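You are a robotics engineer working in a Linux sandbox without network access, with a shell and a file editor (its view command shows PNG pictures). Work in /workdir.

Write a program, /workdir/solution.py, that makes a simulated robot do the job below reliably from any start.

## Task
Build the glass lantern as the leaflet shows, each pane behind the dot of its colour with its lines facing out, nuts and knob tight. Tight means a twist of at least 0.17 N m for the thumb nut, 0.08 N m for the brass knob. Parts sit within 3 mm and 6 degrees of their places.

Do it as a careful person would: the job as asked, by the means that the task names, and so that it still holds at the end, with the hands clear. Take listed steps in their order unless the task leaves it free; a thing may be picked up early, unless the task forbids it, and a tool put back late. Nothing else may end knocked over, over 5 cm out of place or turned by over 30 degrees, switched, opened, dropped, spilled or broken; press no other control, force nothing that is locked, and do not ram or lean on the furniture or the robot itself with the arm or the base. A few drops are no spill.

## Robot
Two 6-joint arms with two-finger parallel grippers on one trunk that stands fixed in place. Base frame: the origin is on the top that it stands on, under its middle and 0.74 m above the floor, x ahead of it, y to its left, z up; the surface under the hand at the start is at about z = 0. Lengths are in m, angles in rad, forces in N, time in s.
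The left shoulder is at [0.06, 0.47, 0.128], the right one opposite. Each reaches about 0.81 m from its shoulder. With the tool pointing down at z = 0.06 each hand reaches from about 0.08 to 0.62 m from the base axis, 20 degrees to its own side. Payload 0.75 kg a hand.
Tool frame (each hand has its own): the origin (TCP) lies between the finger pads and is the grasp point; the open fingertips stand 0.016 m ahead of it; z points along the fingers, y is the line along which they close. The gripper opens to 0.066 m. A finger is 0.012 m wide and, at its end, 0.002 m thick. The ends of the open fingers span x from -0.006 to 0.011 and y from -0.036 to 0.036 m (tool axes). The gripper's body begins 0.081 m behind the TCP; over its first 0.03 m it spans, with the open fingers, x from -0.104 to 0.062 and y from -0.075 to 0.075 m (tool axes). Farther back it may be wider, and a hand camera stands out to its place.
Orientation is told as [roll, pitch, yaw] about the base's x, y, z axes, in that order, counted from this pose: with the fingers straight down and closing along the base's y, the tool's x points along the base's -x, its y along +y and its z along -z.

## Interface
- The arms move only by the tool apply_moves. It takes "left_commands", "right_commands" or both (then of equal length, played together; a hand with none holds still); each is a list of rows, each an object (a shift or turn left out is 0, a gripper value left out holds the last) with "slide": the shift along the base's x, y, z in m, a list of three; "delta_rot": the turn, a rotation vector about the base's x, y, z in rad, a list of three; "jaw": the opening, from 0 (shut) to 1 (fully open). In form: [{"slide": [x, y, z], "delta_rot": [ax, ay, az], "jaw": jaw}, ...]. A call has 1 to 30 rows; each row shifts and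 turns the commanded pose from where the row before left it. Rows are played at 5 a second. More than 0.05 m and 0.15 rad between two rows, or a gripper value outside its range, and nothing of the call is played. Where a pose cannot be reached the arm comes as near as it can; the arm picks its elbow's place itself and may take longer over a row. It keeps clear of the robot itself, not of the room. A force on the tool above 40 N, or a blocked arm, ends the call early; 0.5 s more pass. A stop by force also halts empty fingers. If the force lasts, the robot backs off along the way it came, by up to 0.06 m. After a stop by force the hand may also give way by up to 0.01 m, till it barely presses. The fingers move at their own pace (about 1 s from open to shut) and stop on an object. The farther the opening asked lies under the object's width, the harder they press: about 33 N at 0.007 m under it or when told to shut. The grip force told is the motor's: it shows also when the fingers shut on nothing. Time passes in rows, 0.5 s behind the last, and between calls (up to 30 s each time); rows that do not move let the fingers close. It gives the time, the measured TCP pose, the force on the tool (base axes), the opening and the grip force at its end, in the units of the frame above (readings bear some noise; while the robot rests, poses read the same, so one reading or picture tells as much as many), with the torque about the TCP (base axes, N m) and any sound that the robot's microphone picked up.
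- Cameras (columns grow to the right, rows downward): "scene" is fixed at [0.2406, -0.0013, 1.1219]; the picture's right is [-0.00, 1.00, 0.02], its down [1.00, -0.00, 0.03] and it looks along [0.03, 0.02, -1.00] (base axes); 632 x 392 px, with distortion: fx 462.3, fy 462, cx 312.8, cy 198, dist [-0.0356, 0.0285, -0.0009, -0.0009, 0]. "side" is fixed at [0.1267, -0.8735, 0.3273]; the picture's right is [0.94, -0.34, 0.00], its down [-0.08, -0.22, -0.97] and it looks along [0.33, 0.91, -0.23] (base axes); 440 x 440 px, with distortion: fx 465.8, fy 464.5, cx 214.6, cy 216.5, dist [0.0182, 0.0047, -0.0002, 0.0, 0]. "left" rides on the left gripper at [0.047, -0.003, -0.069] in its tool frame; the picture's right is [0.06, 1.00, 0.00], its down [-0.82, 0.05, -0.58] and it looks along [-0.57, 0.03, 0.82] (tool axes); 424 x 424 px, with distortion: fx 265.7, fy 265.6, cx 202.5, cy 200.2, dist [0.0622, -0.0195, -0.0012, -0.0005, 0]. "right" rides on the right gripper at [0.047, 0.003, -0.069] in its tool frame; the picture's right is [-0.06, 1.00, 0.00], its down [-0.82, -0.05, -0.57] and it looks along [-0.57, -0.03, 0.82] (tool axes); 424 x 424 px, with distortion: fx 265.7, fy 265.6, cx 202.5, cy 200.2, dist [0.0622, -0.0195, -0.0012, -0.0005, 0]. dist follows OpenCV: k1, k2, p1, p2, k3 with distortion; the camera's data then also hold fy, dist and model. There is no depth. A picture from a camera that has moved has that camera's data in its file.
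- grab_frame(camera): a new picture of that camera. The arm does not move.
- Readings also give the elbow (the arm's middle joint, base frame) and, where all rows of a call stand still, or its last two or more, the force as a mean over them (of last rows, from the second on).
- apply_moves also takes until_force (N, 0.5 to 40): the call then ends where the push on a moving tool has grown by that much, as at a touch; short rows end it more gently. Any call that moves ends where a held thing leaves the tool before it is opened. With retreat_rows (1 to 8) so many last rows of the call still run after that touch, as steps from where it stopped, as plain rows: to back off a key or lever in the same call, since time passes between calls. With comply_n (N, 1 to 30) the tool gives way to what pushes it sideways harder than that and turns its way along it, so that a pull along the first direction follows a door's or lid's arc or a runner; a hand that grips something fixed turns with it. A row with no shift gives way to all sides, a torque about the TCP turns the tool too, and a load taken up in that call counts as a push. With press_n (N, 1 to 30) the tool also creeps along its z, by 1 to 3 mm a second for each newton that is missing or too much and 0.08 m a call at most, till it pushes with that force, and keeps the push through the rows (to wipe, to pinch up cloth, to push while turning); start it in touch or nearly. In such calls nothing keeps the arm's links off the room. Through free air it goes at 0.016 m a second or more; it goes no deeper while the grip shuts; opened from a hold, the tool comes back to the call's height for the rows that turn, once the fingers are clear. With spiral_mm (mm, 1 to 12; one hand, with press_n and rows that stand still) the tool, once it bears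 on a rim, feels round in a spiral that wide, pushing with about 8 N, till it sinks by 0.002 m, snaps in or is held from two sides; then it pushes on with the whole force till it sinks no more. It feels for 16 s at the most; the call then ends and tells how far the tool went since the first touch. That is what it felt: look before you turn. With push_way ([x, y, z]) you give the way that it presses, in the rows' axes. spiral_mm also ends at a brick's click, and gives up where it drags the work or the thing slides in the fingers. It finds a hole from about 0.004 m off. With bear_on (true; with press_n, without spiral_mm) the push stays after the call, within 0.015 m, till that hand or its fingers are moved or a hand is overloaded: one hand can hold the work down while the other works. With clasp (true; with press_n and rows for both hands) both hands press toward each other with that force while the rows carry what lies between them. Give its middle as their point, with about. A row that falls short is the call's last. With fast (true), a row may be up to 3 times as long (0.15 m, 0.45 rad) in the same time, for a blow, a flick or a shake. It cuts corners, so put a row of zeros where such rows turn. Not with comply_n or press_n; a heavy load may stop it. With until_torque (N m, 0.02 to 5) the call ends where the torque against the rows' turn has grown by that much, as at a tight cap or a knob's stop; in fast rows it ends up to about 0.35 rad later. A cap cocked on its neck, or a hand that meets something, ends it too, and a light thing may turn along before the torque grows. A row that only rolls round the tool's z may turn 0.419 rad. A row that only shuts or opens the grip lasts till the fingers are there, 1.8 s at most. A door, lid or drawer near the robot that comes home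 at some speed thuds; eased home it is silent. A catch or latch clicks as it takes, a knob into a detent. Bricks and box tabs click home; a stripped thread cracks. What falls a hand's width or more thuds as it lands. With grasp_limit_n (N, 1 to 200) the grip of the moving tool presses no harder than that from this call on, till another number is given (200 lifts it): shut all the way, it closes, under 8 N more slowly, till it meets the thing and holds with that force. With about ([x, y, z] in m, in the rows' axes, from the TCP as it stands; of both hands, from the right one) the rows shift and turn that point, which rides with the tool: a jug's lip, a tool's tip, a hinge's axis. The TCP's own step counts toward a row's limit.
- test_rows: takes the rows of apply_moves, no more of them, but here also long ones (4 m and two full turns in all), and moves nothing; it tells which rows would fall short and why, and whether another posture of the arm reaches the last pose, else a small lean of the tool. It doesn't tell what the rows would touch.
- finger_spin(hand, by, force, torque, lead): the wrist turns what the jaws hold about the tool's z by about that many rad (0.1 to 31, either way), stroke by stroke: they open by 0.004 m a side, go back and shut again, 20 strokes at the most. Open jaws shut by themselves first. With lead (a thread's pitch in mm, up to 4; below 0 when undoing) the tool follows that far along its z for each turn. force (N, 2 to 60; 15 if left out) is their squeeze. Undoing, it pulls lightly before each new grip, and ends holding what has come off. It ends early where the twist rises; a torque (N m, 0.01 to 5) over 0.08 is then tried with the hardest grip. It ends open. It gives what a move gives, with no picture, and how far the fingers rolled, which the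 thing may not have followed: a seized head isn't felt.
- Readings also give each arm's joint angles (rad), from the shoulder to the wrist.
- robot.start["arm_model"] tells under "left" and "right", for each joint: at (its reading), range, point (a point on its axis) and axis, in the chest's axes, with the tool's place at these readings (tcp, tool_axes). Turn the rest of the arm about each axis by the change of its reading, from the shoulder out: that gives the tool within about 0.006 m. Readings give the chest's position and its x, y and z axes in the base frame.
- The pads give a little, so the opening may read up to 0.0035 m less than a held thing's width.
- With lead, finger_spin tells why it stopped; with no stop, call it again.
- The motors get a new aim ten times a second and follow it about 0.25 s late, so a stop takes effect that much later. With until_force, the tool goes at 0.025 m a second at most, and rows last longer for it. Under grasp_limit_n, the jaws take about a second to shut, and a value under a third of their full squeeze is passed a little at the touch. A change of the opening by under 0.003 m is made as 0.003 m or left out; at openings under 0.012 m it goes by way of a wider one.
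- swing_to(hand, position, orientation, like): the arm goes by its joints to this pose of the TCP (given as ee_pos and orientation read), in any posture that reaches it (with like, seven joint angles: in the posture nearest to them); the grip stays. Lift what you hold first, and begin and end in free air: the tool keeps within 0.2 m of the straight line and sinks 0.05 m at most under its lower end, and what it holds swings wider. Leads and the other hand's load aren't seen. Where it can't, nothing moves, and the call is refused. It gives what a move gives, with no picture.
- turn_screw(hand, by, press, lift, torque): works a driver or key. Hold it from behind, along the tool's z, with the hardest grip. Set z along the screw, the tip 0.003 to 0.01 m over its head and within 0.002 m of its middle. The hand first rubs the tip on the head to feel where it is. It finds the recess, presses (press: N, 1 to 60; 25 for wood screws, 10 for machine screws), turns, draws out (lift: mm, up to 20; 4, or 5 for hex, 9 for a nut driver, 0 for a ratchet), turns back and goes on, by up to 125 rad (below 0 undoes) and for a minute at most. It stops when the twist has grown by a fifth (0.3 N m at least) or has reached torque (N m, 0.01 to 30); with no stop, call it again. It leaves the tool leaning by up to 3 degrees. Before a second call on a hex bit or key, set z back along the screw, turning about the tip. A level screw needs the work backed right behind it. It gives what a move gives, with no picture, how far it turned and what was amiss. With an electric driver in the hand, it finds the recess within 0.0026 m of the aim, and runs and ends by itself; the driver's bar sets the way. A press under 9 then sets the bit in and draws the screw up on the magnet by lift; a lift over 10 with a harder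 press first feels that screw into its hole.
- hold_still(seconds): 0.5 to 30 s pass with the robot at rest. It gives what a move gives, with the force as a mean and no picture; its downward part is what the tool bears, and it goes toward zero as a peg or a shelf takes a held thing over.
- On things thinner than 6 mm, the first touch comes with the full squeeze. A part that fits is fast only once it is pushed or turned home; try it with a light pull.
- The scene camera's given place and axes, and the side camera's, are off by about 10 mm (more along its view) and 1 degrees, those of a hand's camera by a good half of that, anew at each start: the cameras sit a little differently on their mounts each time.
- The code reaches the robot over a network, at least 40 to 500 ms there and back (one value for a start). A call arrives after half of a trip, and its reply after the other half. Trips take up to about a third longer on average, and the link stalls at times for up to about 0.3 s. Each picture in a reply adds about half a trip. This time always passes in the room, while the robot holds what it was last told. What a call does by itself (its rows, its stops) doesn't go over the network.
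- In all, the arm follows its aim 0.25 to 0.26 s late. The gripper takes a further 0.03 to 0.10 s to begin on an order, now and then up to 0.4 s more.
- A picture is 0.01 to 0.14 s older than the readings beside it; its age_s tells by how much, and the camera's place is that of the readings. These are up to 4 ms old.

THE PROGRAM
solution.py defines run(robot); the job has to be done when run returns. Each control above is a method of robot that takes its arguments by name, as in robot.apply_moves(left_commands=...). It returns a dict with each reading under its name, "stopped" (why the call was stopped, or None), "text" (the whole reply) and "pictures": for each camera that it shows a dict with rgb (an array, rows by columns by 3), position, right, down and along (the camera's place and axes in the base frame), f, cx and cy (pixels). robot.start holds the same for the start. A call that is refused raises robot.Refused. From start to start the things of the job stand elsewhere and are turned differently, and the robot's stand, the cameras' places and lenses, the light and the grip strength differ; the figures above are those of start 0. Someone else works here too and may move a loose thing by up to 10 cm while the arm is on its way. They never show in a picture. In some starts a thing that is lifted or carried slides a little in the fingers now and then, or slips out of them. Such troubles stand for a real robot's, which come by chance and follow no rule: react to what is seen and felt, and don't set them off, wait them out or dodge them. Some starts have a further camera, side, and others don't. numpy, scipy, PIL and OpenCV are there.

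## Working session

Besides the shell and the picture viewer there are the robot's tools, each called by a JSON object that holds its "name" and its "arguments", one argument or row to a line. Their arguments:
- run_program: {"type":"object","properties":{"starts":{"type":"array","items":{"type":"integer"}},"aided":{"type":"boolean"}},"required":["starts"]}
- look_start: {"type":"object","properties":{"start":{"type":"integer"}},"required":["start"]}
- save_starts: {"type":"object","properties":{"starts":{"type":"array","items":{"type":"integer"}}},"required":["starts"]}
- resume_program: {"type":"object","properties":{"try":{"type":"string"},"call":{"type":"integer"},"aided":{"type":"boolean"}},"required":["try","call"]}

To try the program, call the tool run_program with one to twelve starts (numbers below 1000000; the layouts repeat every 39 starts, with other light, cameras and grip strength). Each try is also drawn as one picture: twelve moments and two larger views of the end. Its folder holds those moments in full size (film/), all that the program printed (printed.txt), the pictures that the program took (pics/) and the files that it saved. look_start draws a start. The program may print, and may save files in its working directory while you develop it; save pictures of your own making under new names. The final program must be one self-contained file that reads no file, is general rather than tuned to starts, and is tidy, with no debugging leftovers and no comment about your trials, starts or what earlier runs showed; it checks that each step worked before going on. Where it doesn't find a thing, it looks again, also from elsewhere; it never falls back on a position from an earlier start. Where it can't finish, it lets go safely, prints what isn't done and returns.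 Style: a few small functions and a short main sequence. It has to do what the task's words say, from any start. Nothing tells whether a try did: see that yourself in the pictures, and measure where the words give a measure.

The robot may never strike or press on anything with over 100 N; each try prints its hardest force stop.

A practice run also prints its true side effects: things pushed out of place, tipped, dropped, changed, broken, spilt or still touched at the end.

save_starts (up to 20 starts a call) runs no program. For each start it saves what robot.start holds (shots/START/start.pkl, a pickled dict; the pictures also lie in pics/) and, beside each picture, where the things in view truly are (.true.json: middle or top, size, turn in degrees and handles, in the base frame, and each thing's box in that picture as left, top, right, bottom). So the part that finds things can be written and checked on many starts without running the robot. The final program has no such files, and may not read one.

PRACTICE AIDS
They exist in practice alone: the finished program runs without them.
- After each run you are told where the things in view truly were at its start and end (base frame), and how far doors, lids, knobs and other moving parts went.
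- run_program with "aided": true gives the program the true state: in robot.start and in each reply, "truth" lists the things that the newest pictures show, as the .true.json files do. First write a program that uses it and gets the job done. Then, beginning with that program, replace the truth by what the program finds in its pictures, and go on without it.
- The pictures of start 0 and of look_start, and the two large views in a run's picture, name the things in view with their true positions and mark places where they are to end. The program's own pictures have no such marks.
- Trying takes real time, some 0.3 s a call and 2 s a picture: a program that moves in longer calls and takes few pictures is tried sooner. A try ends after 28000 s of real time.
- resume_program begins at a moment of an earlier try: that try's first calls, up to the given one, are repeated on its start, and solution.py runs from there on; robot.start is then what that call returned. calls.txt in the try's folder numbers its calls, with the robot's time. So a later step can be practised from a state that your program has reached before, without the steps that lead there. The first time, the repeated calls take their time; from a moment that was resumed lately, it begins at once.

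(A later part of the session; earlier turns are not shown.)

```bash
cd /workdir; cat src/h_handle.py src/i_base.py
```

```text
# ---------------------------------------------------------------- taking and setting down

Handling = collections.namedtuple("Handling", "width spare height depth force turns play")
HANDLING = {
    "cup": Handling(0.05, 0.006, 0.028, 0.013, 20, 0, 0.001),
    "candle": Handling(0.04, 0.012, 0.044, 0.01, 20, 0, 0.001),
    "post": Handling(0.024, 0.014, 0.1, 0, 26, 1, 0.0008),
    "pane": Handling(0.006, 0.012, 0.091, 0, 26, 1, 0.0005),
    "ring": Handling(0.058, 0.008, 0.014, 0, 33, 6, 0.0008),
    "nut": Handling(0.025, 0.014, 0.008, 0.011, 20, 0, 0.0008),
    "cap": Handling(0.052, 0.014, 0.027, 0.005, 26, 0, 0.0008),
    "knob": Handling(0.025, 0.014, 0.017, 0.007, 20, 0, 0.0008),
}
Plan = collections.namedtuple("Plan", "cost arm part hold seat")
FIXED = 1e-5


def hold_of(kind, azimuth, lean=0.0):
    """The tool's pose in the frame of a part that it grips across the middle."""
    handling = HANDLING[kind]
    return pose(handling.height * Z, tool_axes(azimuth, tipping(azimuth, lean))) @ pose(-handling.depth * Z)


def holds(kind, straight):
    """The holds by which a part can be taken, each with how awkward it is."""
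    if kind == "ring":
        middle = (RING_RADIUS + RING_BORE) / 2
        return [(0, pose(middle * heading(k * SIXTH)) @ hold_of(kind, k * SIXTH + side * np.pi / 2))
                for k in range(6) for side in (1, -1)]
    azimuths, drops = ((0, np.pi), (0, 0.006, 0.012)) if kind == "pane" else (np.arange(24) * np.pi / 12, (0,))
    leans, dread = (0,) if straight else np.arange(-4, 5) * 0.12, 1 if HANDLING[kind].turns else 2
    return [(dread * abs(lean) + 2 * max(0, lean - 0.24), lifted(hold_of(kind, azimuth, lean), -drop))
            for azimuth, lean, drop in itertools.product(azimuths, leans, drops)]


def strain(arm, T, rise, slack=0.02):
    """How hard it is for an arm to bring its tool down to a pose from above, where it may fall short by the slack."""
    top = lifted(T, rise)
    excess = norm(arm.wrist(top)) - WRIST_REACH
    if excess > slack or not arm.reaches(T) or not arm.reaches(arm.within_reach(top)):
        return np.inf
    twist = np.abs(arm.joints(T)[[3, 5]] - arm.offsets[[3, 5]])
    return 20 * max(0, excess + 0.012) + 0.02 * twist.sum() + 2 * max(0, twist[1] - 2.6)


def crowding(bench, part, T, opening):
    """How near the hand comes to other things at a pose."""
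    room = gap(hand(T, opening), bench.obstacles(part), 0.015)
    tips = carry(T, np.outer([1, -1], (opening / 2 + 0.003) * Y) + 0.016 * Z)
    on_table = tips[0, 2] < 0.012
    return np.inf if room < 0.001 else 40 * (0.015 - room + on_table * max(0, 0.015 - bench.from_clutter(tips).min()))


def remembered(function):
    """Keeps the results of a function of an arm and a pose."""
    known = {}

    def wrapper(arm, T):
        key = arm, (T.round(4) + 0.0).tobytes()
        return known[key] if key in known else known.setdefault(key, function(arm, T))
    return wrapper


def plan(bench, part, seat, rise, straight=False):
    """The easiest way for one arm to take a part and to set it on a seat, in any of its equal turns."""
    handling, options, best = HANDLING[part.kind], [], Plan(np.inf, *[None] * 4)
    turns = handling.turns or 24
    seats = [seat @ upright(0 * Z, k * 2 * np.pi / turns) for k in range(turns)]
    strain_there = remembered(lambda arm, T: strain(arm, T, rise, 0.002 if straight else 0.03))
    crowding_here = remembered(lambda _, T: crowding(bench, part, T, min(OPEN, handling.width + 0.022)))
    crowding_there = remembered(lambda _, T: crowding(bench, part, T, handling.width + handling.spare))
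    for arm, (awkward, hold) in itertools.product(bench.arms, holds(part.kind, straight)):
        cost = awkward + strain(arm, part.pose @ hold, 0.03)
        if cost < np.inf:
            options += [Plan(cost + strain_there(arm, seat @ hold), arm, part, hold, seat) for seat in seats]
    for way in sorted(options, key=lambda option: option.cost):
        if way.cost >= best.cost:
            break
        cost = way.cost + crowding_here(None, part.pose @ way.hold) + crowding_there(None, way.seat @ way.hold)
        if cost < best.cost:
            best = way._replace(cost=cost)
    return best


def refit(bench, view, part, freedom, frame=None, reach=(0, 0, 0), starts=()):
    """The pose that fits the view best, of those near the part's own and within reach of the starts."""
    others = solids_of(other for other in bench.parts if other is not part)
    best = fit([view], part.shape, part.pose, freedom, frame, (5, 3, 2, 2), others)[:2]
    if best[1] < 0.85:
        for T in [T for start in starts for T in scan([view], part.shape, start, reach, others, 3)]:
            T, share, _ = fit([view], part.shape, T, freedom, frame, (5, 3, 2, 2), others)
            if share > best[1] + 0.08:
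                best = T, share - 0.04
    return best


def see_standing(bench, view, part, reach=0.004):
    """Corrects the pose of a part that stands upright; gives the share of its outline that was found."""
    freedom = [0.003] * 3 + [FIXED, FIXED, 0.1 if HANDLING[part.kind].turns else FIXED]
    upward = min(reach, 0.006 + np.ptp(LOOKS[part.kind].levels))
    part.pose, share = refit(bench, view, part, freedom, None, [reach, reach, upward], [part.pose])
    return share


def see_held(bench, view, arm, error=0.001):
    """Corrects the pose of the part in the fingers; gives the share of its outline that was found."""
    part, tcp = arm.held, arm.tcp
    turn = 25 * error if part.kind in ("post", "ring") else 3 * error if part.kind == "pane" else FIXED
    frame = pose(tcp[:3, 3], part.pose[:3, :3] @ rot(Z * bearing(arm.grip[1, :3])))
    starts = [turned_about(part.pose, tcp[:3, 3], angle * tcp[:3, 1]) for angle in (0, -0.06, 0.06)]
    freedom = [error / 2, error, error, 15 * error, 6 * error, turn]
    part.pose, share = refit(bench, view, part, freedom, frame, [0.003, 0.003, 0.008], starts)
    arm.grip = inv(tcp) @ part.pose
    return share


def see_lantern(bench, view, reach=0.0):
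    """Corrects the pose of all that is built, by the top ring if that is on and else by the base."""
    part = (bench.seated("ring") or [bench.base])[0]
    T, share = refit(bench, view, part, [0.002, 0.002, 0.001, FIXED, FIXED, 0.01], None, [reach] * 3, [part.pose] * (reach > 0))
    bench.shift_lantern(T @ inv(part.pose))
    return share


def close_in(bench, arm, part, hold, heights):
    """Brings the open fingers round a standing part, looking at each of the heights, and shuts them."""
    handling = HANDLING[part.kind]
    for height in heights:
        arm.go(arm.within_reach(lifted(part.pose @ hold, height)), stride=0.01, learn=0.5)
        see_standing(bench, snap(arm), part)
        if norm((part.pose @ hold - arm.tcp)[:3, 3]) < 0.002:
            break
    arm.jaws(0, handling.force)
    if abs(arm.opening - handling.width + 0.0015) > 0.004:
        raise Trouble("the fingers missed the " + part.kind)
    arm.held, arm.grip = part, inv(arm.tcp) @ part.pose
    arm.grip[1, 3] = inv(hold)[1, 3]


def rise(arm, height):
    start = arm.tcp
    arm.go(*[arm.within_reach(lifted(start, share * height)) for share in (0.5, 1)], stride=0.012)


def take(bench, way):
    """Grips a part, lifts it clear and measures how it sits in the fingers."""
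    arm, part = way.arm, way.part
    opening = min(OPEN, HANDLING[part.kind].width + 0.022)
    travel(bench, arm, arm.within_reach(lifted(part.pose @ way.hold, 0.05)), opening=opening)
    if see_standing(bench, snap(arm), part, 0.015) < LOOKS[part.kind].share:
        raise Trouble("the %s is no longer where it was seen" % part.kind)
    close_in(bench, arm, part, way.hold, (0.022, 0, 0, 0))
    rise(arm, 0.06)
    see_held(bench, snap(arm), arm, 0.002)


def carrying(arm, seat, height, entry):
    """The tool pose that has the held part over its seat, tipped about the mouth of its guide if out of reach."""
    return arm.within_reach(lifted(seat, height) @ inv(arm.grip), carry(seat, entry * Z))


def offset_of(part, seat):
    """Where a part's origin is in the frame of its seat, and how far it is turned."""
    local = inv(seat) @ part.pose
    turns = HANDLING[part.kind].turns
    return local[:3, 3], wrap(bearing(local[:3, 0]), 2 * np.pi / turns) if turns else 0.0


def sink(arm, depth, stride=0.002):
    """Lowers the tool from where it is, with no sideways correction."""
    start = arm.tcp
    steps = np.linspace(0, depth, 2 + int(abs(depth) / stride))[1:]
    if not arm.follow([lifted(start, -step) for step in steps], learn=0):
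        raise Trouble(arm.reply["stopped"])


def let_go(arm):
    handling = HANDLING[arm.held.kind]
    arm.held = None
    arm.jaws(handling.width + handling.spare)


def set_down(bench, arm, seat):
    """Stands the held part on the table."""
    part = arm.held
    travel(bench, arm, carrying(arm, seat, 0.05, 0))
    see_held(bench, snap(arm), arm)
    arm.go(carrying(arm, seat, 0.008, 0), stride=0.01)
    sink(arm, offset_of(part, seat)[0][2] + 0.006)
    let_go(arm)
    rise(arm, 0.045)
    part.pose = upright(part.pose[:3, 3], bearing(part.pose[:3, 0]))
    if see_standing(bench, snap(arm), part) < LOOKS[part.kind].share:
        raise Trouble("the %s did not stay where it was set down" % part.kind)


def free_spots(bench, part, cost_of):
    """Places on the table with room for a part, the best first."""
    spots = CELLS[70:320:8, 90:-90:8].reshape(-1, 3)
    room = bench.room(spots, part) - part.radius
    cost = cost_of(spots) + 10 * (0.05 - room).clip(0) + 0.3 * norm(spots - part.pose[:3, 3], axis=1)
    return [pose(spots[index]) for index in np.argsort(cost) if room[index] > 0.015]


def shift_part(bench, part, cost_of, suits=lambda spot: True):
    """Moves a part to a free place on the table."""
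    for spot in free_spots(bench, part, cost_of)[:40:2]:
        way = plan(bench, part, spot, 0.03)
        if way.arm and suits(spot):
            take(bench, way)
            return set_down(bench, way.arm, way.seat)
    raise Trouble("there is no place to move the %s to" % part.kind)


# ---------------------------------------------------------------- the base: finding it, and bringing it within reach

STUDIES = [(0, 0, 0.3, 0.3), (0, 0, 0.6, 0.36), (1.4, 0, 0.3, 0.28), (-1.4, 0, 0.3, 0.28), (0, 0, 0, 0.25),
           (2.6, 0, 0.6, 0.28), (0.7, 1.2, 0.45, 0.27), (-0.7, -1.2, 0.45, 0.27)]
BASE_REACH = {"left": 0.535, "right": 0.465}
PULL_HEIGHT = 0.068


def spot_base(view, guess):
    """The base's pose as one view tells it, the share of its outline that was found and the information matrix."""
    freedom = [0.02] * 3 + [0.1] * 3
    best = fit([view], SHAPES["base"], guess, freedom)
    if best[1] < 0.85:
        for (_, T), turn in itertools.product(proposals(Survey([view]), "base", 3), np.arange(-3, 3) * SIXTH / 6):
            start = upright(T[:3, 3], bearing(guess[:3, 0]) + turn)
            best = max(best, fit([view], SHAPES["base"], start, freedom, spans=(14, 8, 5, 3, 2, 2)), key=lambda x: x[1])
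    T, share, information = best
    return T, share * (len(outline_in(view, SHAPES["base"], T)[0]) > 110), information


def study_pose(arm, base, azimuth, towards, lean, distance):
    target = carry(base.pose, BASE_TOP * Z)
    radial = arm.radial(target)
    T = viewpoint(arm, target, radial + azimuth, tipping(radial + towards, lean), distance)
    return arm.within_reach(lifted(T, max(0, 0.175 - T[2, 3])))


def find_base(bench):
    """Looks for the base from one place after another."""
    for arm in bench.arms:
        stations = [study_pose(arm, bench.base, *STUDIES[0])] * (bench.base in bench.parts)
        for T in stations + [survey_poses(arm, bench.surveys)[index] for index in (0, 7, 1, 8, 9, 6, 2)]:
            travel(bench, arm, T, opening=OPEN)
            T, share, _ = spot_base(snap(arm), bench.base.pose)
            if share > LOOKS["base"].share:
                bench.parts += [bench.base] * (bench.base not in bench.parts)
                return bench.shift_lantern(upright(T[:3, 3] * [1, 1, 0], bearing(T[:3, 0])) @ inv(bench.base.pose))
    raise Trouble("the base is nowhere to be seen")


def study_base(bench):
    """Calibrates both arms on the base, and reads which rods are long and which dot is where."""
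    base, views = bench.base, []
    bench.places.append(base.pose)
    for arm, study in itertools.product(bench.arms, STUDIES):
        T = study_pose(arm, base, *study)
        if arm.reaches(T) and gap(hand(T, OPEN), bench.fixtures) > 0.015:
            travel(bench, arm, T, opening=OPEN)
            view = snap(arm)
            T, share, information = spot_base(view, base.pose)
            if share > LOOKS["base"].share:
                if apart(T, base.pose) > (0.025 if len(arm.sightings) > 2 else 0.07):
                    raise Trouble("the base has moved")
                record_sighting(arm, view, T, information, len(bench.places) - 1)
                calibrate(bench.arms, bench.places)
                base.pose = bench.places[-1]
                views.append((arm, view))
    if min(sum(owner is arm for owner, _ in views) for arm in bench.arms) < 4:
        raise Trouble("the base was not seen well enough")
    for arm, view in views:
        view.pose = arm.forward(arm.joints(view.told @ inv(arm.bracket)) + arm.offsets) @ arm.mount
        view.blinds = fingers(view.pose @ inv(arm.mount), OPEN)
    survey = Survey([view for _, view in views])
    if rod_lengths(survey, base) @ np.sign(np.array(ROD_TOPS) - np.mean(ROD_TOPS)) < 0:
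        base.pose = base.pose @ upright(0 * Z, SIXTH)
    bench.dots = read_dots(survey, base)


def overreach(bench, spots):
    """How much farther from the shoulders the base would stand at these spots than is good for building on it."""
    return sum((norm((spots - arm.shoulder)[..., :2], axis=-1) - BASE_REACH[arm.side]).clip(0) for arm in bench.arms)


def lane_for(bench):
    """Points along the best way for the base, to a place where both arms reach all over it."""
    start = bench.base.pose[:3, 3] * [1, 1, 0]
    movable = [part for part in bench.parts if part.pose[2, 3] < 0.006]
    ends = CELLS[95:155:2, 285:335].reshape(-1, 1, 1, 3)
    share = np.linspace(0, 1, 21)[:, None]
    bends = np.linspace(-0.04, 0.04, 5)[:, None, None] * Y * np.minimum(1, norm(ends - start, axis=-1, keepdims=True) / 0.15)
    lanes = start + share * (ends - start) + bends * np.sin(np.pi * share)
    room = bench.room(lanes, *movable) - BASE_RADIUS
    squeeze = 0.3 * (0.015 - room).clip(0) + 3 * (0.004 - room).clip(0)
    pole = (0.18 - norm(ends[:, 0], axis=-1)).clip(0)
    cost = (overreach(bench, ends[:, 0]) + (squeeze - squeeze[..., :1]).max(-1) + pole
            + 0.05 * norm(np.diff(lanes, axis=2), axis=-1).sum(-1))
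    return lanes[np.unravel_index(np.argmin(cost), cost.shape)]


def clear_lane(bench, lane):
    """Moves the loose parts that stand in the base's way aside."""
    def from_lane(spots):
        return norm(spots[..., None, :2] - lane[:, :2], axis=-1).min(-1) - BASE_RADIUS

    for part in bench.parts:
        near = from_lane(part.pose[:3, 3])
        behind = near > apart(part.pose, bench.base.pose) - BASE_RADIUS - 0.002
        if not part.seated and part.pose[2, 3] < 0.006 and near < part.radius + 0.02 and not behind:
            owner = min(bench.arms, key=lambda arm: apart(pose(arm.shoulder), part.pose))
            shift_part(bench, part, lambda spots: 20 * (part.radius + 0.06 - from_lane(spots)).clip(0)
                       + 5 * (norm((spots - owner.shoulder)[:, :2], axis=1) - 0.53).clip(0))


def pull_base(bench, shift):
    """Slides the base over the table by the rod that leads the way, gripped low so that nothing tips."""
    base, options = bench.base, []
    for arm, rod, side, skew in itertools.product(bench.arms, RODS, (1, -1), (0, -0.25, 0.25)):
        astray = abs(wrap(bearing(base.pose[:3, :3] @ rod) - bearing(shift)))
        T = pose(carry(base.pose, rod + PULL_HEIGHT * Z), tool_axes(bearing(shift) + side * np.pi / 2 + skew))
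        if astray < SIXTH:
            cost = sum(strain(arm, G, 0.1) for G in (T, pose(shift) @ T)) + crowding(bench, base, pose(shift) @ T, 0.026)
            options.append((cost + 2 * astray + abs(skew) + crowding(bench, None, T, 0.026), arm, inv(base.pose) @ T))
    cost, arm, hold = min(options, key=lambda option: option[0])
    if cost == np.inf:
        raise Trouble("no hand can get at the base's rods")
    travel(bench, arm, arm.within_reach(lifted(base.pose @ hold, 0.11), carry(base.pose @ hold, 0.075 * -Z)), opening=0.026)
    for height in (0.075, 0.035, 0):
        if see_lantern(bench, snap(arm), 0.008) < 0.5:
            raise Trouble("the base is no longer where it was seen")
        arm.go(arm.within_reach(lifted(base.pose @ hold, height)), stride=0.012, learn=0.5)
    arm.jaws(0, 33)
    start, bias = arm.tcp, arm.bias
    for share in (0.4, 1):
        arm.go(pose(share * shift) @ start, stride=0.008, learn=0.8)
    arm.bias = bias
    arm.follow([arm.tcp], learn=0)
    bench.shift_lantern(pose((arm.tcp - start)[:3, 3] * [1, 1, 0]))
    arm.jaws(0.03)
    rise(arm, 0.11)


def place_base(bench):
    """Step one: the base stands where both arms reach it, and both are calibrated on it there."""
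    find_base(bench)
    study_base(bench)
    take_stock(bench)
    for pulls in range(7):
        lane = lane_for(bench)
        if norm(lane[-1] - lane[0]) < 0.012 or overreach(bench, lane[0]) < overreach(bench, lane[-1]) + 0.005:
            break
        clear_lane(bench, lane)
        ahead = lane[norm(lane - lane[0], axis=1) < 0.08][-1]
        pull_base(bench, ahead - lane[0])
        find_base(bench)
    if pulls:
        study_base(bench)
        take_stock(bench)
```

```bash
cd /workdir; cat dev/hooks.py dev/dev.py dev/lab.py tmp/skip.py tools.py; ls runs | tail -12
```

```text
# ================================================================ DEV
import pickle, base64, traceback, time, copy, zlib
np.set_printoptions(precision=4, suppress=True, linewidth=170)
LOG = []; REPLIES = []; CALLS = [0]
MM = np.array([1e3, 1e3, 1e3, 57.3, 57.3, 57.3])


class Proxy:
    def __init__(s, robot):
        s._r = robot; s.start = robot.start; s.Refused = robot.Refused

    def __getattr__(s, name):
        if name.startswith('__'): raise AttributeError(name)
        f = getattr(s._r, name)

        def call(**kw):
            r = f(**kw); CALLS[0] += 1
            q = dict(r); q['pictures'] = {k: dict(p, rgb=cv2.imencode('.png', p['rgb'])[1]) for k, p in (r.get('pictures') or {}).items()}
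            REPLIES.append((CALLS[0], name, kw, q))
            if r.get('stopped'): print('  [%d] STOP' % CALLS[0], name, r['stopped'])
            return r
        return call


def note(kind, **kw):
    LOG.append(dict(kind=kind, call=CALLS[0], **kw))


def dump(robot):
    pickle.dump(dict(log=LOG, replies=REPLIES, start=dict(robot.start)), open('log.pkl', 'wb'))


def truth(robot, word):
    return [(np.array(t['centre']), np.radians(t['yaw']), t['name']) for t in robot.start['truth'] if word in t['name']]


class _P(pickle.Pickler):
    def persistent_id(s, o):
        if isinstance(o, Proxy): return 'robot'
        if isinstance(o, type) and o.__name__ in ('Arm', 'Part', 'View', 'Bench', 'Solid', 'Shape') and globals().get(o.__name__) is o: return 'class ' + o.__name__
        if isinstance(o, np.ndarray) and o.size > 20000: return 'none'
        return None


def checkpoint(name, state):
    import io
    f = io.BytesIO(); _P(f).dump(state); note('checkpoint', name=name, blob=zlib.compress(f.getvalue()))
    print('== checkpoint', name, 'call', CALLS[0])


def restore(robot, blob):
    import io
    u = pickle.Unpickler(io.BytesIO(zlib.decompress(blob)))
    u.persistent_load = lambda k: robot if k == 'robot' else None if k == 'none' else globals()[k[6:]]
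    return u.load()


import sys as _sys
_run, _snap, _refit, _line_up, _plan, _spot, _read_table, _twist, _lane, _pull, _install, _shift, _study = run, snap, refit, line_up, plan, spot_base, read_table, twist, lane_for, pull_base, install, shift_part, study_base
SKIP = globals().get('SKIP', ())


def err(G, T):
    return (np.r_[T[:3, 3] - G[:3, 3], six_of(T @ inv(G))[3:]] * MM).round(1)


def force(a):
    return np.round(a.reply[a.side + '_ft_force'], 1)


def snap(arm):
    v = _snap(arm); note('view', tag=_sys._getframe(1).f_code.co_name, side=arm.side, q=arm.q, pose=v.pose, tcp=arm.tcp, opening=arm.opening); v.entry = LOG[-1]
    return v


def refit(bench, view, part, *a, **k):
    T, share = _refit(bench, view, part, *a, **k); tag = _sys._getframe(1).f_code.co_name[4:] + '/' + _sys._getframe(2).f_code.co_name
    n = len(outline_in(view, part.shape, T, solids_of(p for p in bench.parts if p is not part))[0])
    note('fit', tag=tag, what=part.kind, T0=part.pose, T=T, share=share, n=n, view=view.entry, args=a, parts=[(p.kind, p.pose) for p in bench.parts if p is not part])
    print('  %d fit %s %s %.2f n%d' % (CALLS[0], tag, part.kind, share, n), *err(part.pose, T))
    return T, share


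def spot_base(view, guess):
    T, share, H = _spot(view, guess); print('  %d spot %.2f' % (CALLS[0], share), *err(guess, T), 'at', T[:2, 3].round(3))
    note('fit', tag='spot', what='base', T0=guess, T=T, share=share, n=0, view=view.entry, parts=[])
    return T, share, H


def study_base(bench):
    _study(bench); print('%d STUDIED' % CALLS[0], bench.base.pose[:2, 3], bench.dots)


def read_table(bench, survey):
    t = time.time()
    note('survey', views=[v.entry for v in survey.views], seated=[(p.kind, p.pose, p.colour) for p in bench.parts if p.seated])
    _read_table(bench, survey)
    LOG[-1]['found'] = [(p.kind, p.pose, p.colour) for p in bench.parts if not p.seated]
    print('%d STOCK' % CALLS[0], {k: len(bench.loose(k)) + len(bench.seated(k)) - l.count for k, l in LOOKS.items() if len(bench.loose(k)) + len(bench.seated(k)) != l.count} or 'complete', '%.0fs' % (time.time() - t),
          *['%s(%d,%d,%d)' % (p.kind, *p.pose[:3, 3] * 1e3) for p in bench.parts if not p.seated and p.kind not in ('post', 'pane')])


def line_up(bench, arm, seat, probe):
    h = _line_up(bench, arm, seat, probe); S = locate(bench, seat); s, t = offset_of(arm.held, S)
    print('  %d LINED probe' % CALLS[0], probe[:2].round(1), 'off', ((s - Z * seat.entry) * 1e3).round(2), 'turn %.1f' % np.degrees(t), 'tilt', err(S, arm.held.pose)[3:5], force(arm))
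    return h


def plan(bench, part, *a):
    t = time.time(); w = _plan(bench, part, *a)
    if w.arm: print('  %d plan %s %s %s cost %.2f lean %.2f q5 %.2f -> %.2f  (%.1fs)' % (CALLS[0], part.kind, part.colour or '', w.arm.side, w.cost, w.hold[2, 0], w.arm.joints(part.pose @ w.hold)[5], w.arm.joints(w.seat @ w.hold)[5], time.time() - t))
    else: print('  no plan', part.kind)
    return w


def twist(arm, start, centre, angles, **k):
    q = arm.q; ok = _twist(arm, start, centre, angles, **k)
    print('  %d twist %.3f did %.3f' % (CALLS[0], angles[-1], -six_of(arm.tcp @ inv(start))[5] if angles[-1] < 1 else arm.q[5] - q[5]), 'tcp', ((arm.tcp[:3, 3] - centre) * 1e3).round(1), 'torque', arm.reply[arm.side + '_wrist_torque'], force(arm), arm.opening)
    return ok


def lane_for(bench):
    l = _lane(bench); print('%d LANE' % CALLS[0], l[0, :2].round(3), l[10, :2].round(3), l[-1, :2].round(3), 'over %.3f -> %.3f' % (overreach(bench, l[0]), overreach(bench, l[-1])), 'room %.3f' % (bench.room(l, *[p for p in bench.parts if p.pose[2, 3] < .006]).min() - BASE_RADIUS))
    return l


def shift_part(bench, part, *a):
    p = part.pose[:2, 3].copy(); _shift(bench, part, *a); print('%d SHIFTED' % CALLS[0], part.kind, p.round(3), part.pose[:2, 3].round(3))


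def install(bench, seat):
    if seat.kind in SKIP: return
    print('%d ----' % CALLS[0], seat.name); _install(bench, seat)


def run(robot):
    robot = Proxy(robot)
    try: _run(robot)
    except Exception: traceback.print_exc(file=_sys.stdout, limit=-4)
    dump(robot)
    print(' ' * 1500)
import pickle, glob, numpy as np, cv2, sys
import solution as s
from solution import *
from tools import *
np.set_printoptions(precision=4, suppress=True, linewidth=170)
MM = np.array([1e3, 1e3, 1e3, 57.3, 57.3, 57.3])
class Run:
    def __init__(r, d):
        G = pickle.load(open(glob.glob(f'runs/{d}*/log.pkl')[0] if not d.endswith('.pkl') else d, 'rb')) if 'start' not in d else pickle.load(open(f'runs/{d}/log.pkl','rb'))
        r.log = G['log']; r.start = G['start']; r.replies = {n: (name, kw, q) for n, name, kw, q in G['replies']}
    def picture(r, call):
        p = dict(list(r.replies[call][2]['pictures'].values())[0]); p['rgb'] = cv2.imdecode(p['rgb'], 1); return p
    def notes(r, kind, **kw): return [e for e in r.log if e['kind'] == kind and all(e.get(k) == v for k, v in kw.items())]
def canvas(v, sc=2, gamma=.7):
    return cv2.resize((255 * (v.image[..., ::-1].clip(0,255) / 255.) ** gamma).astype(np.uint8), None, fx=sc, fy=sc, interpolation=cv2.INTER_CUBIC)
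def dots(im, uv, sc=2, col=(0, 255, 0), r=.9):
    for p in uv:
        if np.all(np.abs(p) < 2000): cv2.circle(im, tuple(int(x) for x in ((p + .5) * sc - .5) * 16), int(16*r), col, -1, cv2.LINE_AA, 4)
    return im
def overlay(v, shape, T, sc=2, im=None, col=(0,255,0)):
    return dots(canvas(v, sc) if im is None else im, outline_in(v, shape, T)[1], sc, col)
def zoom(v, centre, half, size=400, gamma=.7, marks=()):
    c = v.project(np.array(centre)); k = size / (2 * half)
    A = np.array([[k, 0, size / 2 - k * c[0]], [0, k, size / 2 - k * c[1]]])
    im = cv2.warpAffine((255 * (v.image[..., ::-1].clip(0,255) / 255.) ** gamma).astype(np.uint8), A, (size, size), flags=cv2.INTER_CUBIC)
    for uv, col in zip(marks, [(0,255,0),(255,0,255),(255,255,0)]):
        for p in uv @ A[:, :2].T + A[:, 2]:
            if np.all(np.abs(p) < 2000): cv2.circle(im, tuple(int(x) for x in p * 16), 18, col, -1, cv2.LINE_AA, 4)
    return im
def Vw(r,e):
    v=View(r.picture(e['call']));v.pose=e['pose'];v.blinds=fingers(e['tcp'],e['opening']);return v
def showfits(r,F,size=300,cols=5,out='tmp/m1.png',half=None):
    ims=[];labs=[]
    for f in F:
        v=Vw(r,f['view']);p=Part(f['what'],f['T']);o=solids_of([Part(*x) for x in f['parts']]);uv=outline_in(v,p.shape,p.pose,o)[1]
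        al=outline_in(v,p.shape,p.pose)[1] if len(uv)<3 else uv
        lo,hi=(al.min(0),al.max(0)) if len(al) else (np.zeros(2),np.ones(2)*424);c=(lo+hi)/2;P=v.pose[:3,3]+v.rays(c[None])[0]*.1
        ims.append(zoom(v,P,half or max((hi-lo).max()*.62,25),size,marks=[uv]));labs.append('%d %s %s'%(f['call'],f['tag'],f['what']))
    montage(ims,out,cols,labels=labs)
def survey_views(r):
    cal=r.notes('cal')[0]
    class R: start=r.start
    b=Bench(R)
    for a,(o,m,br) in zip(b.arms,cal['cal']): a.offsets,a.mount,a.bracket=o,m,br
    b.base=Part('base',cal['base']); b.parts.append(b.base)
    V={}
    for e in r.notes('view'):
        v=View(r.picture(e['call'])); a=b.arms[e['side']=='right']; v.told=v.pose; v.arm=a; v.raw=e['pose']
        tcp=a.forward(a.joints(v.told@inv(a.bracket))+a.offsets); v.pose=tcp@a.mount; v.blinds=fingers(tcp,e['opening']); v.call=e['call']
        V.setdefault(e['tag'],[]).append(v)
    return b,V
SKIP=('pane','cup','candle')
import cv2, numpy as np, glob, json, pickle
def montage(files, out, cols=3, scale=1.0, crop=None, labels=None):
    ims=[]
    for i,f in enumerate(files):
        im=cv2.imread(f) if isinstance(f,str) else f.copy()
        if crop: im=im[crop[1]:crop[3],crop[0]:crop[2]]
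        if scale!=1: im=cv2.resize(im,None,fx=scale,fy=scale,interpolation=cv2.INTER_CUBIC if scale>1 else cv2.INTER_AREA)
        im=np.ascontiguousarray(im)
        lab=labels[i] if labels else (f.split('/')[-1] if isinstance(f,str) else str(i))
        cv2.putText(im,str(lab),(3,14),0,0.5,(0,0,0),3); cv2.putText(im,str(lab),(3,14),0,0.5,(0,255,255),1)
        ims.append(im)
    h=max(i.shape[0] for i in ims); w=max(i.shape[1] for i in ims)
    rows=(len(ims)+cols-1)//cols
    M=np.zeros((rows*h,cols*w,3),np.uint8)
    for k,im in enumerate(ims):
        r,c=divmod(k,cols); M[r*h:r*h+im.shape[0],c*w:c*w+im.shape[1]]=im
    cv2.imwrite(out,M)
def plot(series, out, w=900,h=420, cols=2):
    """series: list of (title, [(x,y),...])"""
    ims=[]
    C=[(255,0,0),(0,0,255),(0,150,0),(0,140,255),(200,0,200),(0,0,0),(150,150,0)]
    for title,S in series:
        im=np.full((h,w,3),255,np.uint8)
        X=np.concatenate([np.asarray(s[0],float) for s in S]);Y=np.concatenate([np.asarray(s[1],float) for s in S])
        x0,x1,y0,y1=X.min(),X.max()+1e-9,Y.min(),Y.max()+1e-9
        fx=lambda x:(50+(np.asarray(x)-x0)/(x1-x0)*(w-70)).astype(int); fy=lambda y:(h-25-(np.asarray(y)-y0)/(y1-y0)*(h-50)).astype(int)
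        def ticks(a,b):
            s=10**np.floor(np.log10((b-a)/5)); s*=min(k for k in(1,2,5,10) if (b-a)/(s*k)<=10)
            return np.arange(np.ceil(a/s),np.floor(b/s)+1)*s
        for t in ticks(x0,x1): cv2.line(im,(int(fx(t)),20),(int(fx(t)),h-20),(225,225,225)); cv2.putText(im,'%g'%round(t,6),(int(fx(t))-10,h-6),0,0.4,(0,0,0))
        for t in ticks(y0,y1): cv2.line(im,(45,int(fy(t))),(w-15,int(fy(t))),(225,225,225)); cv2.putText(im,'%g'%round(t,6),(2,int(fy(t))+4),0,0.4,(0,0,0))
        for k,s in enumerate(S):
            P=np.c_[fx(s[0]),fy(s[1])].astype(np.int32)
            if len(s)<3: cv2.polylines(im,[P],False,C[k%7],1,cv2.LINE_AA)
            for p in P: cv2.circle(im,(int(p[0]),int(p[1])),2,C[k%7],-1)
        cv2.putText(im,title,(60,14),0,0.5,(0,0,0)); ims.append(im)
    montage(ims,out,cols,labels=[' ']*len(ims))
021_start25
021_start27
021_start34
021_start4
022_start7
023_start22
023_start24
023_start7
024_start2
024_start25
024_start4
024_start7
```

```bash
cd /workdir; grep -n "thumb nut 1" runs/024_start7/printed.txt | head; awk '/---- thumb nut 1/{f=1} f' runs/024_start7/printed.txt | cut -c1-190 | head -120
```

```text
198:298 ---- thumb nut 1
285:495 ---- thumb nut 1
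374:686 ---- thumb nut 1
443:Trouble: the thumb nut 1 does not get tight
455:<run_path>.Trouble: the thumb nut 1 does not get tight
298 ---- thumb nut 1
  298 plan nut  left cost 0.53 lean 0.00 q5 -2.38 -> 0.07  (0.1s)
  298 plan nut  left cost 0.48 lean 0.00 q5 -0.03 -> 0.07  (0.1s)
  298 plan nut  left cost 0.48 lean 0.00 q5 0.01 -> 0.07  (0.1s)
  300 fit standing/take nut 0.76 n64 0.6 0.1 -0.8 0.0 0.0 0.0
  302 fit standing/close_in nut 0.74 n64 0.1 -0.2 -0.9 0.0 0.0 0.0
  304 fit standing/close_in nut 0.69 n64 0.3 0.5 0.5 0.0 -0.0 0.0
  306 fit standing/close_in nut 0.75 n64 -0.1 -0.1 -0.2 0.0 -0.0 0.0
  309 fit held/take nut 0.87 n38 0.9 -0.2 -0.7 1.0 0.6 -0.0
  311 fit held/hover nut 0.72 n33 1.2 3.3 -0.8 0.2 0.0 -0.0
  311 fit lantern/locate ring 0.88 n51 -0.0 -0.5 -0.9 0.0 -0.0 0.2
  313 fit held/line_up nut 0.65 n33 -0.2 -0.2 0.8 -0.1 -0.0 0.0
  313 fit lantern/locate ring 0.84 n33 0.3 -0.1 0.2 -0.0 0.0 -0.0
  315 fit held/line_up nut 0.63 n33 -0.2 -0.1 0.3 -0.0 0.0 0.0
  315 fit lantern/locate ring 0.88 n33 0.0 0.3 0.2 0.0 0.0 0.0
  317 fit held/line_up nut 0.64 n33 -0.1 -0.2 0.3 -0.2 0.1 0.0
  317 fit lantern/locate ring 0.80 n35 -0.1 0.1 0.1 0.0 0.0 0.0
  319 fit held/line_up nut 0.61 n33 -0.0 -0.1 0.1 -0.2 0.1 -0.0
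  319 fit lantern/locate ring 0.88 n36 0.1 0.3 -0.1 0.0 0.0 0.0
  319 LINED probe [0. 0.] off [ 0.35 -0.02  5.28] turn 0.0 tilt [-0.4  0.1] [ 1.1 -5.   4.8]
  322 twist 5.400 did 5.404 tcp [ 1.5 -4.8 24. ] torque [-0.36, 0.1, 0.06] [-3.1 15.3 -8.3] 0.0224
  323 fit held/screw_on nut 0.70 n33 -0.5 0.9 -0.2 -0.2 -0.2 0.0
  327 fit lantern/locate ring 0.91 n45 -0.5 -0.4 -0.1 0.0 0.0 0.0
  327 fit standing/screw_on nut 0.82 n64 0.3 0.1 0.4 0.0 -0.0 -0.0
  329 fit standing/close_in nut 0.76 n64 -0.1 0.0 0.3 0.0 0.0 -0.0
  331 fit standing/close_in nut 0.76 n64 -0.1 0.1 -0.6 0.0 0.0 -0.0
  333 fit standing/close_in nut 0.74 n64 -0.1 -0.4 0.7 0.0 -0.0 -0.0
  336 twist 5.400 did 5.394 tcp [-0.7 -0.5 22.5] torque [0.19, -0.02, 0.08] [ 1.7 -6.4  0.3] 0.0224
  337 fit held/screw_on nut 0.71 n33 -0.6 0.1 -0.5 0.1 0.1 -0.0
  341 fit lantern/locate ring 0.87 n50 -0.0 0.3 -0.2 0.0 -0.0 0.0
  341 fit standing/screw_on nut 0.78 n64 0.2 0.2 0.7 0.0 0.0 -0.0
  343 fit standing/close_in nut 0.69 n64 0.2 0.3 -0.5 -0.0 0.0 -0.0
  346 twist 5.400 did 5.397 tcp [-0.6 -0.5 21.2] torque [-0.04, -0.06, 0.03] [-1.4 13.5 -0.4] 0.0224
  347 fit held/screw_on nut 0.72 n33 -0.2 -0.4 -0.4 -0.0 0.0 -0.0
  351 fit lantern/locate ring 0.88 n49 -0.2 -0.1 0.4 0.0 0.0 0.0
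  351 fit standing/screw_on nut 0.83 n64 -0.1 0.3 0.7 0.0 0.0 0.0
  353 fit standing/close_in nut 0.67 n64 0.1 0.3 -0.6 -0.0 -0.0 0.0
  356 twist 5.400 did 5.395 tcp [ 0.2 -1.4 21.7] torque [-0.02, -0.05, 0.04] [-2.5  8.7 -1.7] 0.0224
  357 fit held/screw_on nut 0.71 n33 -0.4 -0.1 0.5 0.2 0.2 -0.0
  361 fit lantern/locate ring 0.87 n49 0.2 -0.2 -0.1 -0.0 0.0 0.0
  361 fit standing/screw_on nut 0.85 n64 -0.0 0.1 0.8 -0.0 0.0 0.0
  363 fit standing/close_in nut 0.67 n64 -0.1 -0.4 0.9 0.0 0.0 -0.0
  365 fit standing/close_in nut 0.71 n64 -0.1 0.2 -0.6 0.0 0.0 0.0
  367 fit standing/close_in nut 0.73 n64 -0.1 -0.2 0.2 0.0 -0.0 -0.0
  370 twist 5.400 did 5.401 tcp [-0.6  0.1 19.7] torque [-0.34, 0.12, 0.08] [0.  4.9 0.6] 0.0224
  371 fit held/screw_on nut 0.79 n33 -0.8 0.5 -1.8 0.4 0.3 -0.0
  375 fit lantern/locate ring 0.93 n46 -0.1 0.0 -0.1 -0.0 0.0 0.0
  375 fit standing/screw_on nut 0.73 n64 0.2 -0.3 1.1 -0.0 0.0 0.0
  377 fit standing/close_in nut 0.74 n64 -0.0 -0.2 0.5 0.0 -0.0 -0.0
  379 fit standing/close_in nut 0.66 n64 0.2 0.6 -1.2 0.0 0.0 -0.0
  382 twist 5.400 did 5.397 tcp [-0.4 -0.7 21.7] torque [-0.14, -0.04, 0.02] [-1.5 10.2  0.4] 0.0224
  383 fit held/screw_on nut 0.84 n26 -0.7 0.2 -0.1 2.5 1.8 -0.0
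  387 fit lantern/locate ring 0.90 n42 0.2 0.1 -0.1 0.0 0.0 0.0
  387 fit standing/screw_on nut 0.65 n64 0.1 -0.9 2.3 -0.0 0.0 0.0
  389 fit standing/close_in nut 0.81 n64 0.4 0.3 -0.9 -0.0 0.0 0.0
  391 fit standing/close_in nut 0.81 n53 0.2 0.7 -1.2 0.0 0.0 -0.0
  394 twist 5.400 did 5.397 tcp [-1.7  0.9 17.9] torque [-0.23, -0.22, 0.05] [-4.5 18.8 -4. ] 0.0224
  395 fit held/screw_on nut 0.73 n27 -0.3 0.2 -0.2 -0.2 -0.1 0.0
  399 fit lantern/locate ring 0.87 n46 -0.0 0.1 0.2 0.0 0.0 0.0
  399 fit standing/screw_on nut 0.77 n64 0.4 -1.3 3.0 0.0 0.0 -0.0
  401 fit standing/close_in nut 0.77 n64 0.1 0.2 -0.4 0.0 -0.0 0.0
  403 fit standing/close_in nut 0.72 n64 -0.1 0.3 -0.3 0.0 0.0 0.0
  [405] STOP apply_moves stopped in row 29 (left hand): the held thing left the tool; the commanded pose is now the measured one
  405 twist 5.400 did 2.873 tcp [-3.   5.  22.9] torque [-0.28, -0.13, 0.0] [-1.3  7.7 -3.4] 0.0
  406 twist 0.015 did 0.013 tcp [-4.7  6.3 22.9] torque [0.15, -0.01, 0.0] [  3.3 -16.3   1.7] 0.0
  407 twist 0.030 did 0.028 tcp [-5.4  5.7 26.4] torque [-0.26, -0.13, 0.0] [-0.4  6.7 -7.2] 0.0
  408 twist 0.045 did 0.040 tcp [-4.8  5.2 26.9] torque [0.26, 0.09, 0.04] [-0.3  4.9 -4.2] 0.0
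  409 twist 0.060 did 0.059 tcp [-5.8  5.8 27.1] torque [-0.23, -0.15, 0.01] [-1.   5.7 -6.9] 0.0
  410 twist 0.075 did 0.072 tcp [-5.3  4.5 27.4] torque [0.25, 0.14, 0.06] [ 0.1  1.1 -2.3] 0.0
  411 twist 0.090 did 0.090 tcp [-6.8  7.2 23.3] torque [0.17, -0.09, 0.06] [  1.9 -14.2   4.2] 0.0
  412 twist 0.105 did 0.107 tcp [-6.   5.5 26.5] torque [-0.29, 0.05, 0.04] [-1.5  5.1 -6.2] 0.0
  413 twist 0.120 did 0.121 tcp [-5.3  4.7 27.6] torque [0.26, 0.12, 0.03] [-0.5  6.5 -4.5] 0.0
  414 twist 0.135 did 0.136 tcp [-5.3  6.  25.5] torque [0.07, -0.08, 0.01] [  1.6 -11.6   3.7] 0.0
  415 twist 0.150 did 0.151 tcp [-5.4  5.7 26.1] torque [-0.09, -0.12, 0.02] [-2.7  6.5 -5.2] 0.0
  416 twist 0.165 did 0.168 tcp [-5.4  5.7 27.9] torque [-0.3, 0.05, 0.01] [-1.1  8.7 -6.6] 0.0
  417 twist 0.180 did 0.182 tcp [-5.   4.2 28.2] torque [0.23, 0.11, 0.05] [  1.5 -10.3   2.9] 0.0
  418 twist 0.195 did 0.195 tcp [-5.3  7.3 25.1] torque [-0.31, 0.08, 0.01] [  1.4 -11.8   1.6] 0.0
  419 twist 0.210 did 0.213 tcp [-4.9  6.1 27.5] torque [-0.25, -0.16, -0.03] [-1.7  8.3 -7.3] 0.0
  420 twist 0.225 did 0.223 tcp [-4.2  4.1 28.9] torque [0.32, 0.13, 0.06] [ 0.3 -1.2 -0.1] 0.0
  421 fit held/screw_on nut 0.27 n11 -0.3 -0.6 0.3 0.0 0.0 -0.0
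  424 fit lantern/locate ring 0.32 n42 -0.2 -0.1 0.2 0.0 0.0 0.0
  424 fit standing/screw_on nut 0.36 n62 2.9 -4.2 3.2 -0.0 0.0 0.0
  426 fit standing/close_in nut 0.32 n64 -0.1 -0.3 0.8 0.0 0.0 -0.0
  428 fit standing/close_in nut 0.27 n64 0.5 1.0 -3.6 0.0 0.0 0.0
  430 fit standing/close_in nut 0.28 n64 -0.2 -0.2 -0.2 0.0 -0.0 -0.0
Trouble: the fingers missed the nut
495 STOCK {'nut': -1} 11s cap(418,-335,0) candle(604,-450,0) cup(442,36,-2) nut(182,244,14) nut(241,139,14) knob(336,-330,0)
495 ---- thumb nut 1
  495 plan nut  left cost 0.48 lean 0.00 q5 -0.03 -> 0.07  (0.1s)
  495 plan nut  left cost 0.53 lean 0.00 q5 -2.38 -> 0.07  (0.1s)
  499 fit standing/take nut 0.94 n64 0.5 -0.1 0.3 0.0 0.0 0.0
  501 fit standing/close_in nut 0.82 n64 -0.0 -0.1 -1.4 0.0 0.0 0.0
  503 fit standing/close_in nut 0.72 n64 0.8 -0.5 -1.4 0.0 0.0 0.0
  505 fit standing/close_in nut 0.78 n64 -0.4 0.0 0.7 0.0 0.0 0.0
  507 fit standing/close_in nut 0.74 n64 -0.2 0.2 -0.1 -0.0 0.0 0.0
  510 fit held/take nut 0.79 n38 0.2 0.1 0.1 1.3 0.6 0.0
  512 fit held/hover nut 0.67 n38 -0.0 -0.2 0.2 -0.3 0.1 0.0
  512 fit lantern/locate ring 0.27 n41 -0.2 -0.9 0.4 -0.0 0.0 -0.0
  514 fit held/line_up nut 0.70 n38 0.2 0.6 -0.4 3.0 -0.8 -0.0
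  514 fit lantern/locate ring 0.24 n39 -0.2 -0.3 -0.1 -0.0 -0.0 -0.0
  516 fit held/line_up nut 0.72 n38 -0.2 -0.2 0.2 -0.4 0.1 0.0
  516 fit lantern/locate ring 0.36 n37 -0.6 -1.7 0.0 0.0 -0.0 -0.0
  516 LINED probe [0. 0.] off [-0.08 -0.43  2.38] turn 0.0 tilt [-0.   0.1] [  2.5 -20.    7.8]
  [518] STOP apply_moves stopped in row 16 (left hand): the torque grew by the amount asked; the commanded pose is now the measured one
  518 twist 5.400 did 1.359 tcp [13.9 -4.8 24.9] torque [-0.24, 0.06, -0.02] [-1.4  3.2 -1.3] 0.0242
  519 twist 0.015 did 0.019 tcp [15.  -4.6 17.4] torque [0.28, -0.03, 0.02] [  2.2 -15.3  12.8] 0.0224
  520 twist 0.030 did 0.025 tcp [15.  -4.6 17.4] torque [-0.29, 0.02, 0.02] [-0.8 12.8 -3.8] 0.0224
  521 twist 0.045 did 0.043 tcp [15.2 -4.7 17.5] torque [0.03, 0.11, 0.08] [ 0.1  7.1 -0.3] 0.0224
  522 twist 0.060 did 0.062 tcp [15.4 -4.9 17.5] torque [0.16, -0.09, 0.06] [0.2 6.1 0.7] 0.0224
  523 twist 0.075 did 0.072 tcp [15.8 -4.9 17.5] torque [-0.31, 0.06, 0.05] [-0.3 12.2 -3.7] 0.0224
  524 twist 0.090 did 0.093 tcp [15.9 -5.1 17.5] torque [-0.02, -0.13, 0.03] [-0.6 14.2 -3.3] 0.0224
  525 twist 0.105 did 0.100 tcp [15.9 -5.3 17.6] torque [-0.3, -0.04, 0.08] [-0.9 16.  -5.1] 0.0224
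  526 twist 0.120 did 0.120 tcp [14.9 -6.3 17.7] torque [0.24, 0.14, 0.04] [ 0.9 -0.4  3. ] 0.0224
  527 twist 0.135 did 0.140 tcp [14.9 -6.6 17.6] torque [0.14, -0.09, 0.04] [ 0.3  6.9 -0.3] 0.0224
  528 twist 0.150 did 0.149 tcp [15.  -6.6 17.6] torque [-0.3, 0.02, 0.01] [-1.  13.4 -4.1] 0.0224
  529 twist 0.165 did 0.168 tcp [15.2 -6.9 17.7] torque [0.19, -0.11, 0.06] [2.1 2.8 0.9] 0.0224
  530 twist 0.180 did 0.177 tcp [15.1 -7.4 17.6] torque [0.17, -0.1, 0.09] [1.  2.7 2.2] 0.0224
  531 twist 0.195 did 0.197 tcp [15.2 -7.4 17.7] torque [-0.29, -0.17, 0.05] [-0.4 14.6 -5.1] 0.0224
  532 twist 0.210 did 0.207 tcp [15.4 -7.6 17.6] torque [0.18, -0.04, 0.05] [0.5 3.3 1.1] 0.0224
  533 twist 0.225 did 0.224 tcp [15.5 -7.8 17.6] torque [0.04, -0.14, 0.05] [ 0.5 10.7 -2.3] 0.0224
```

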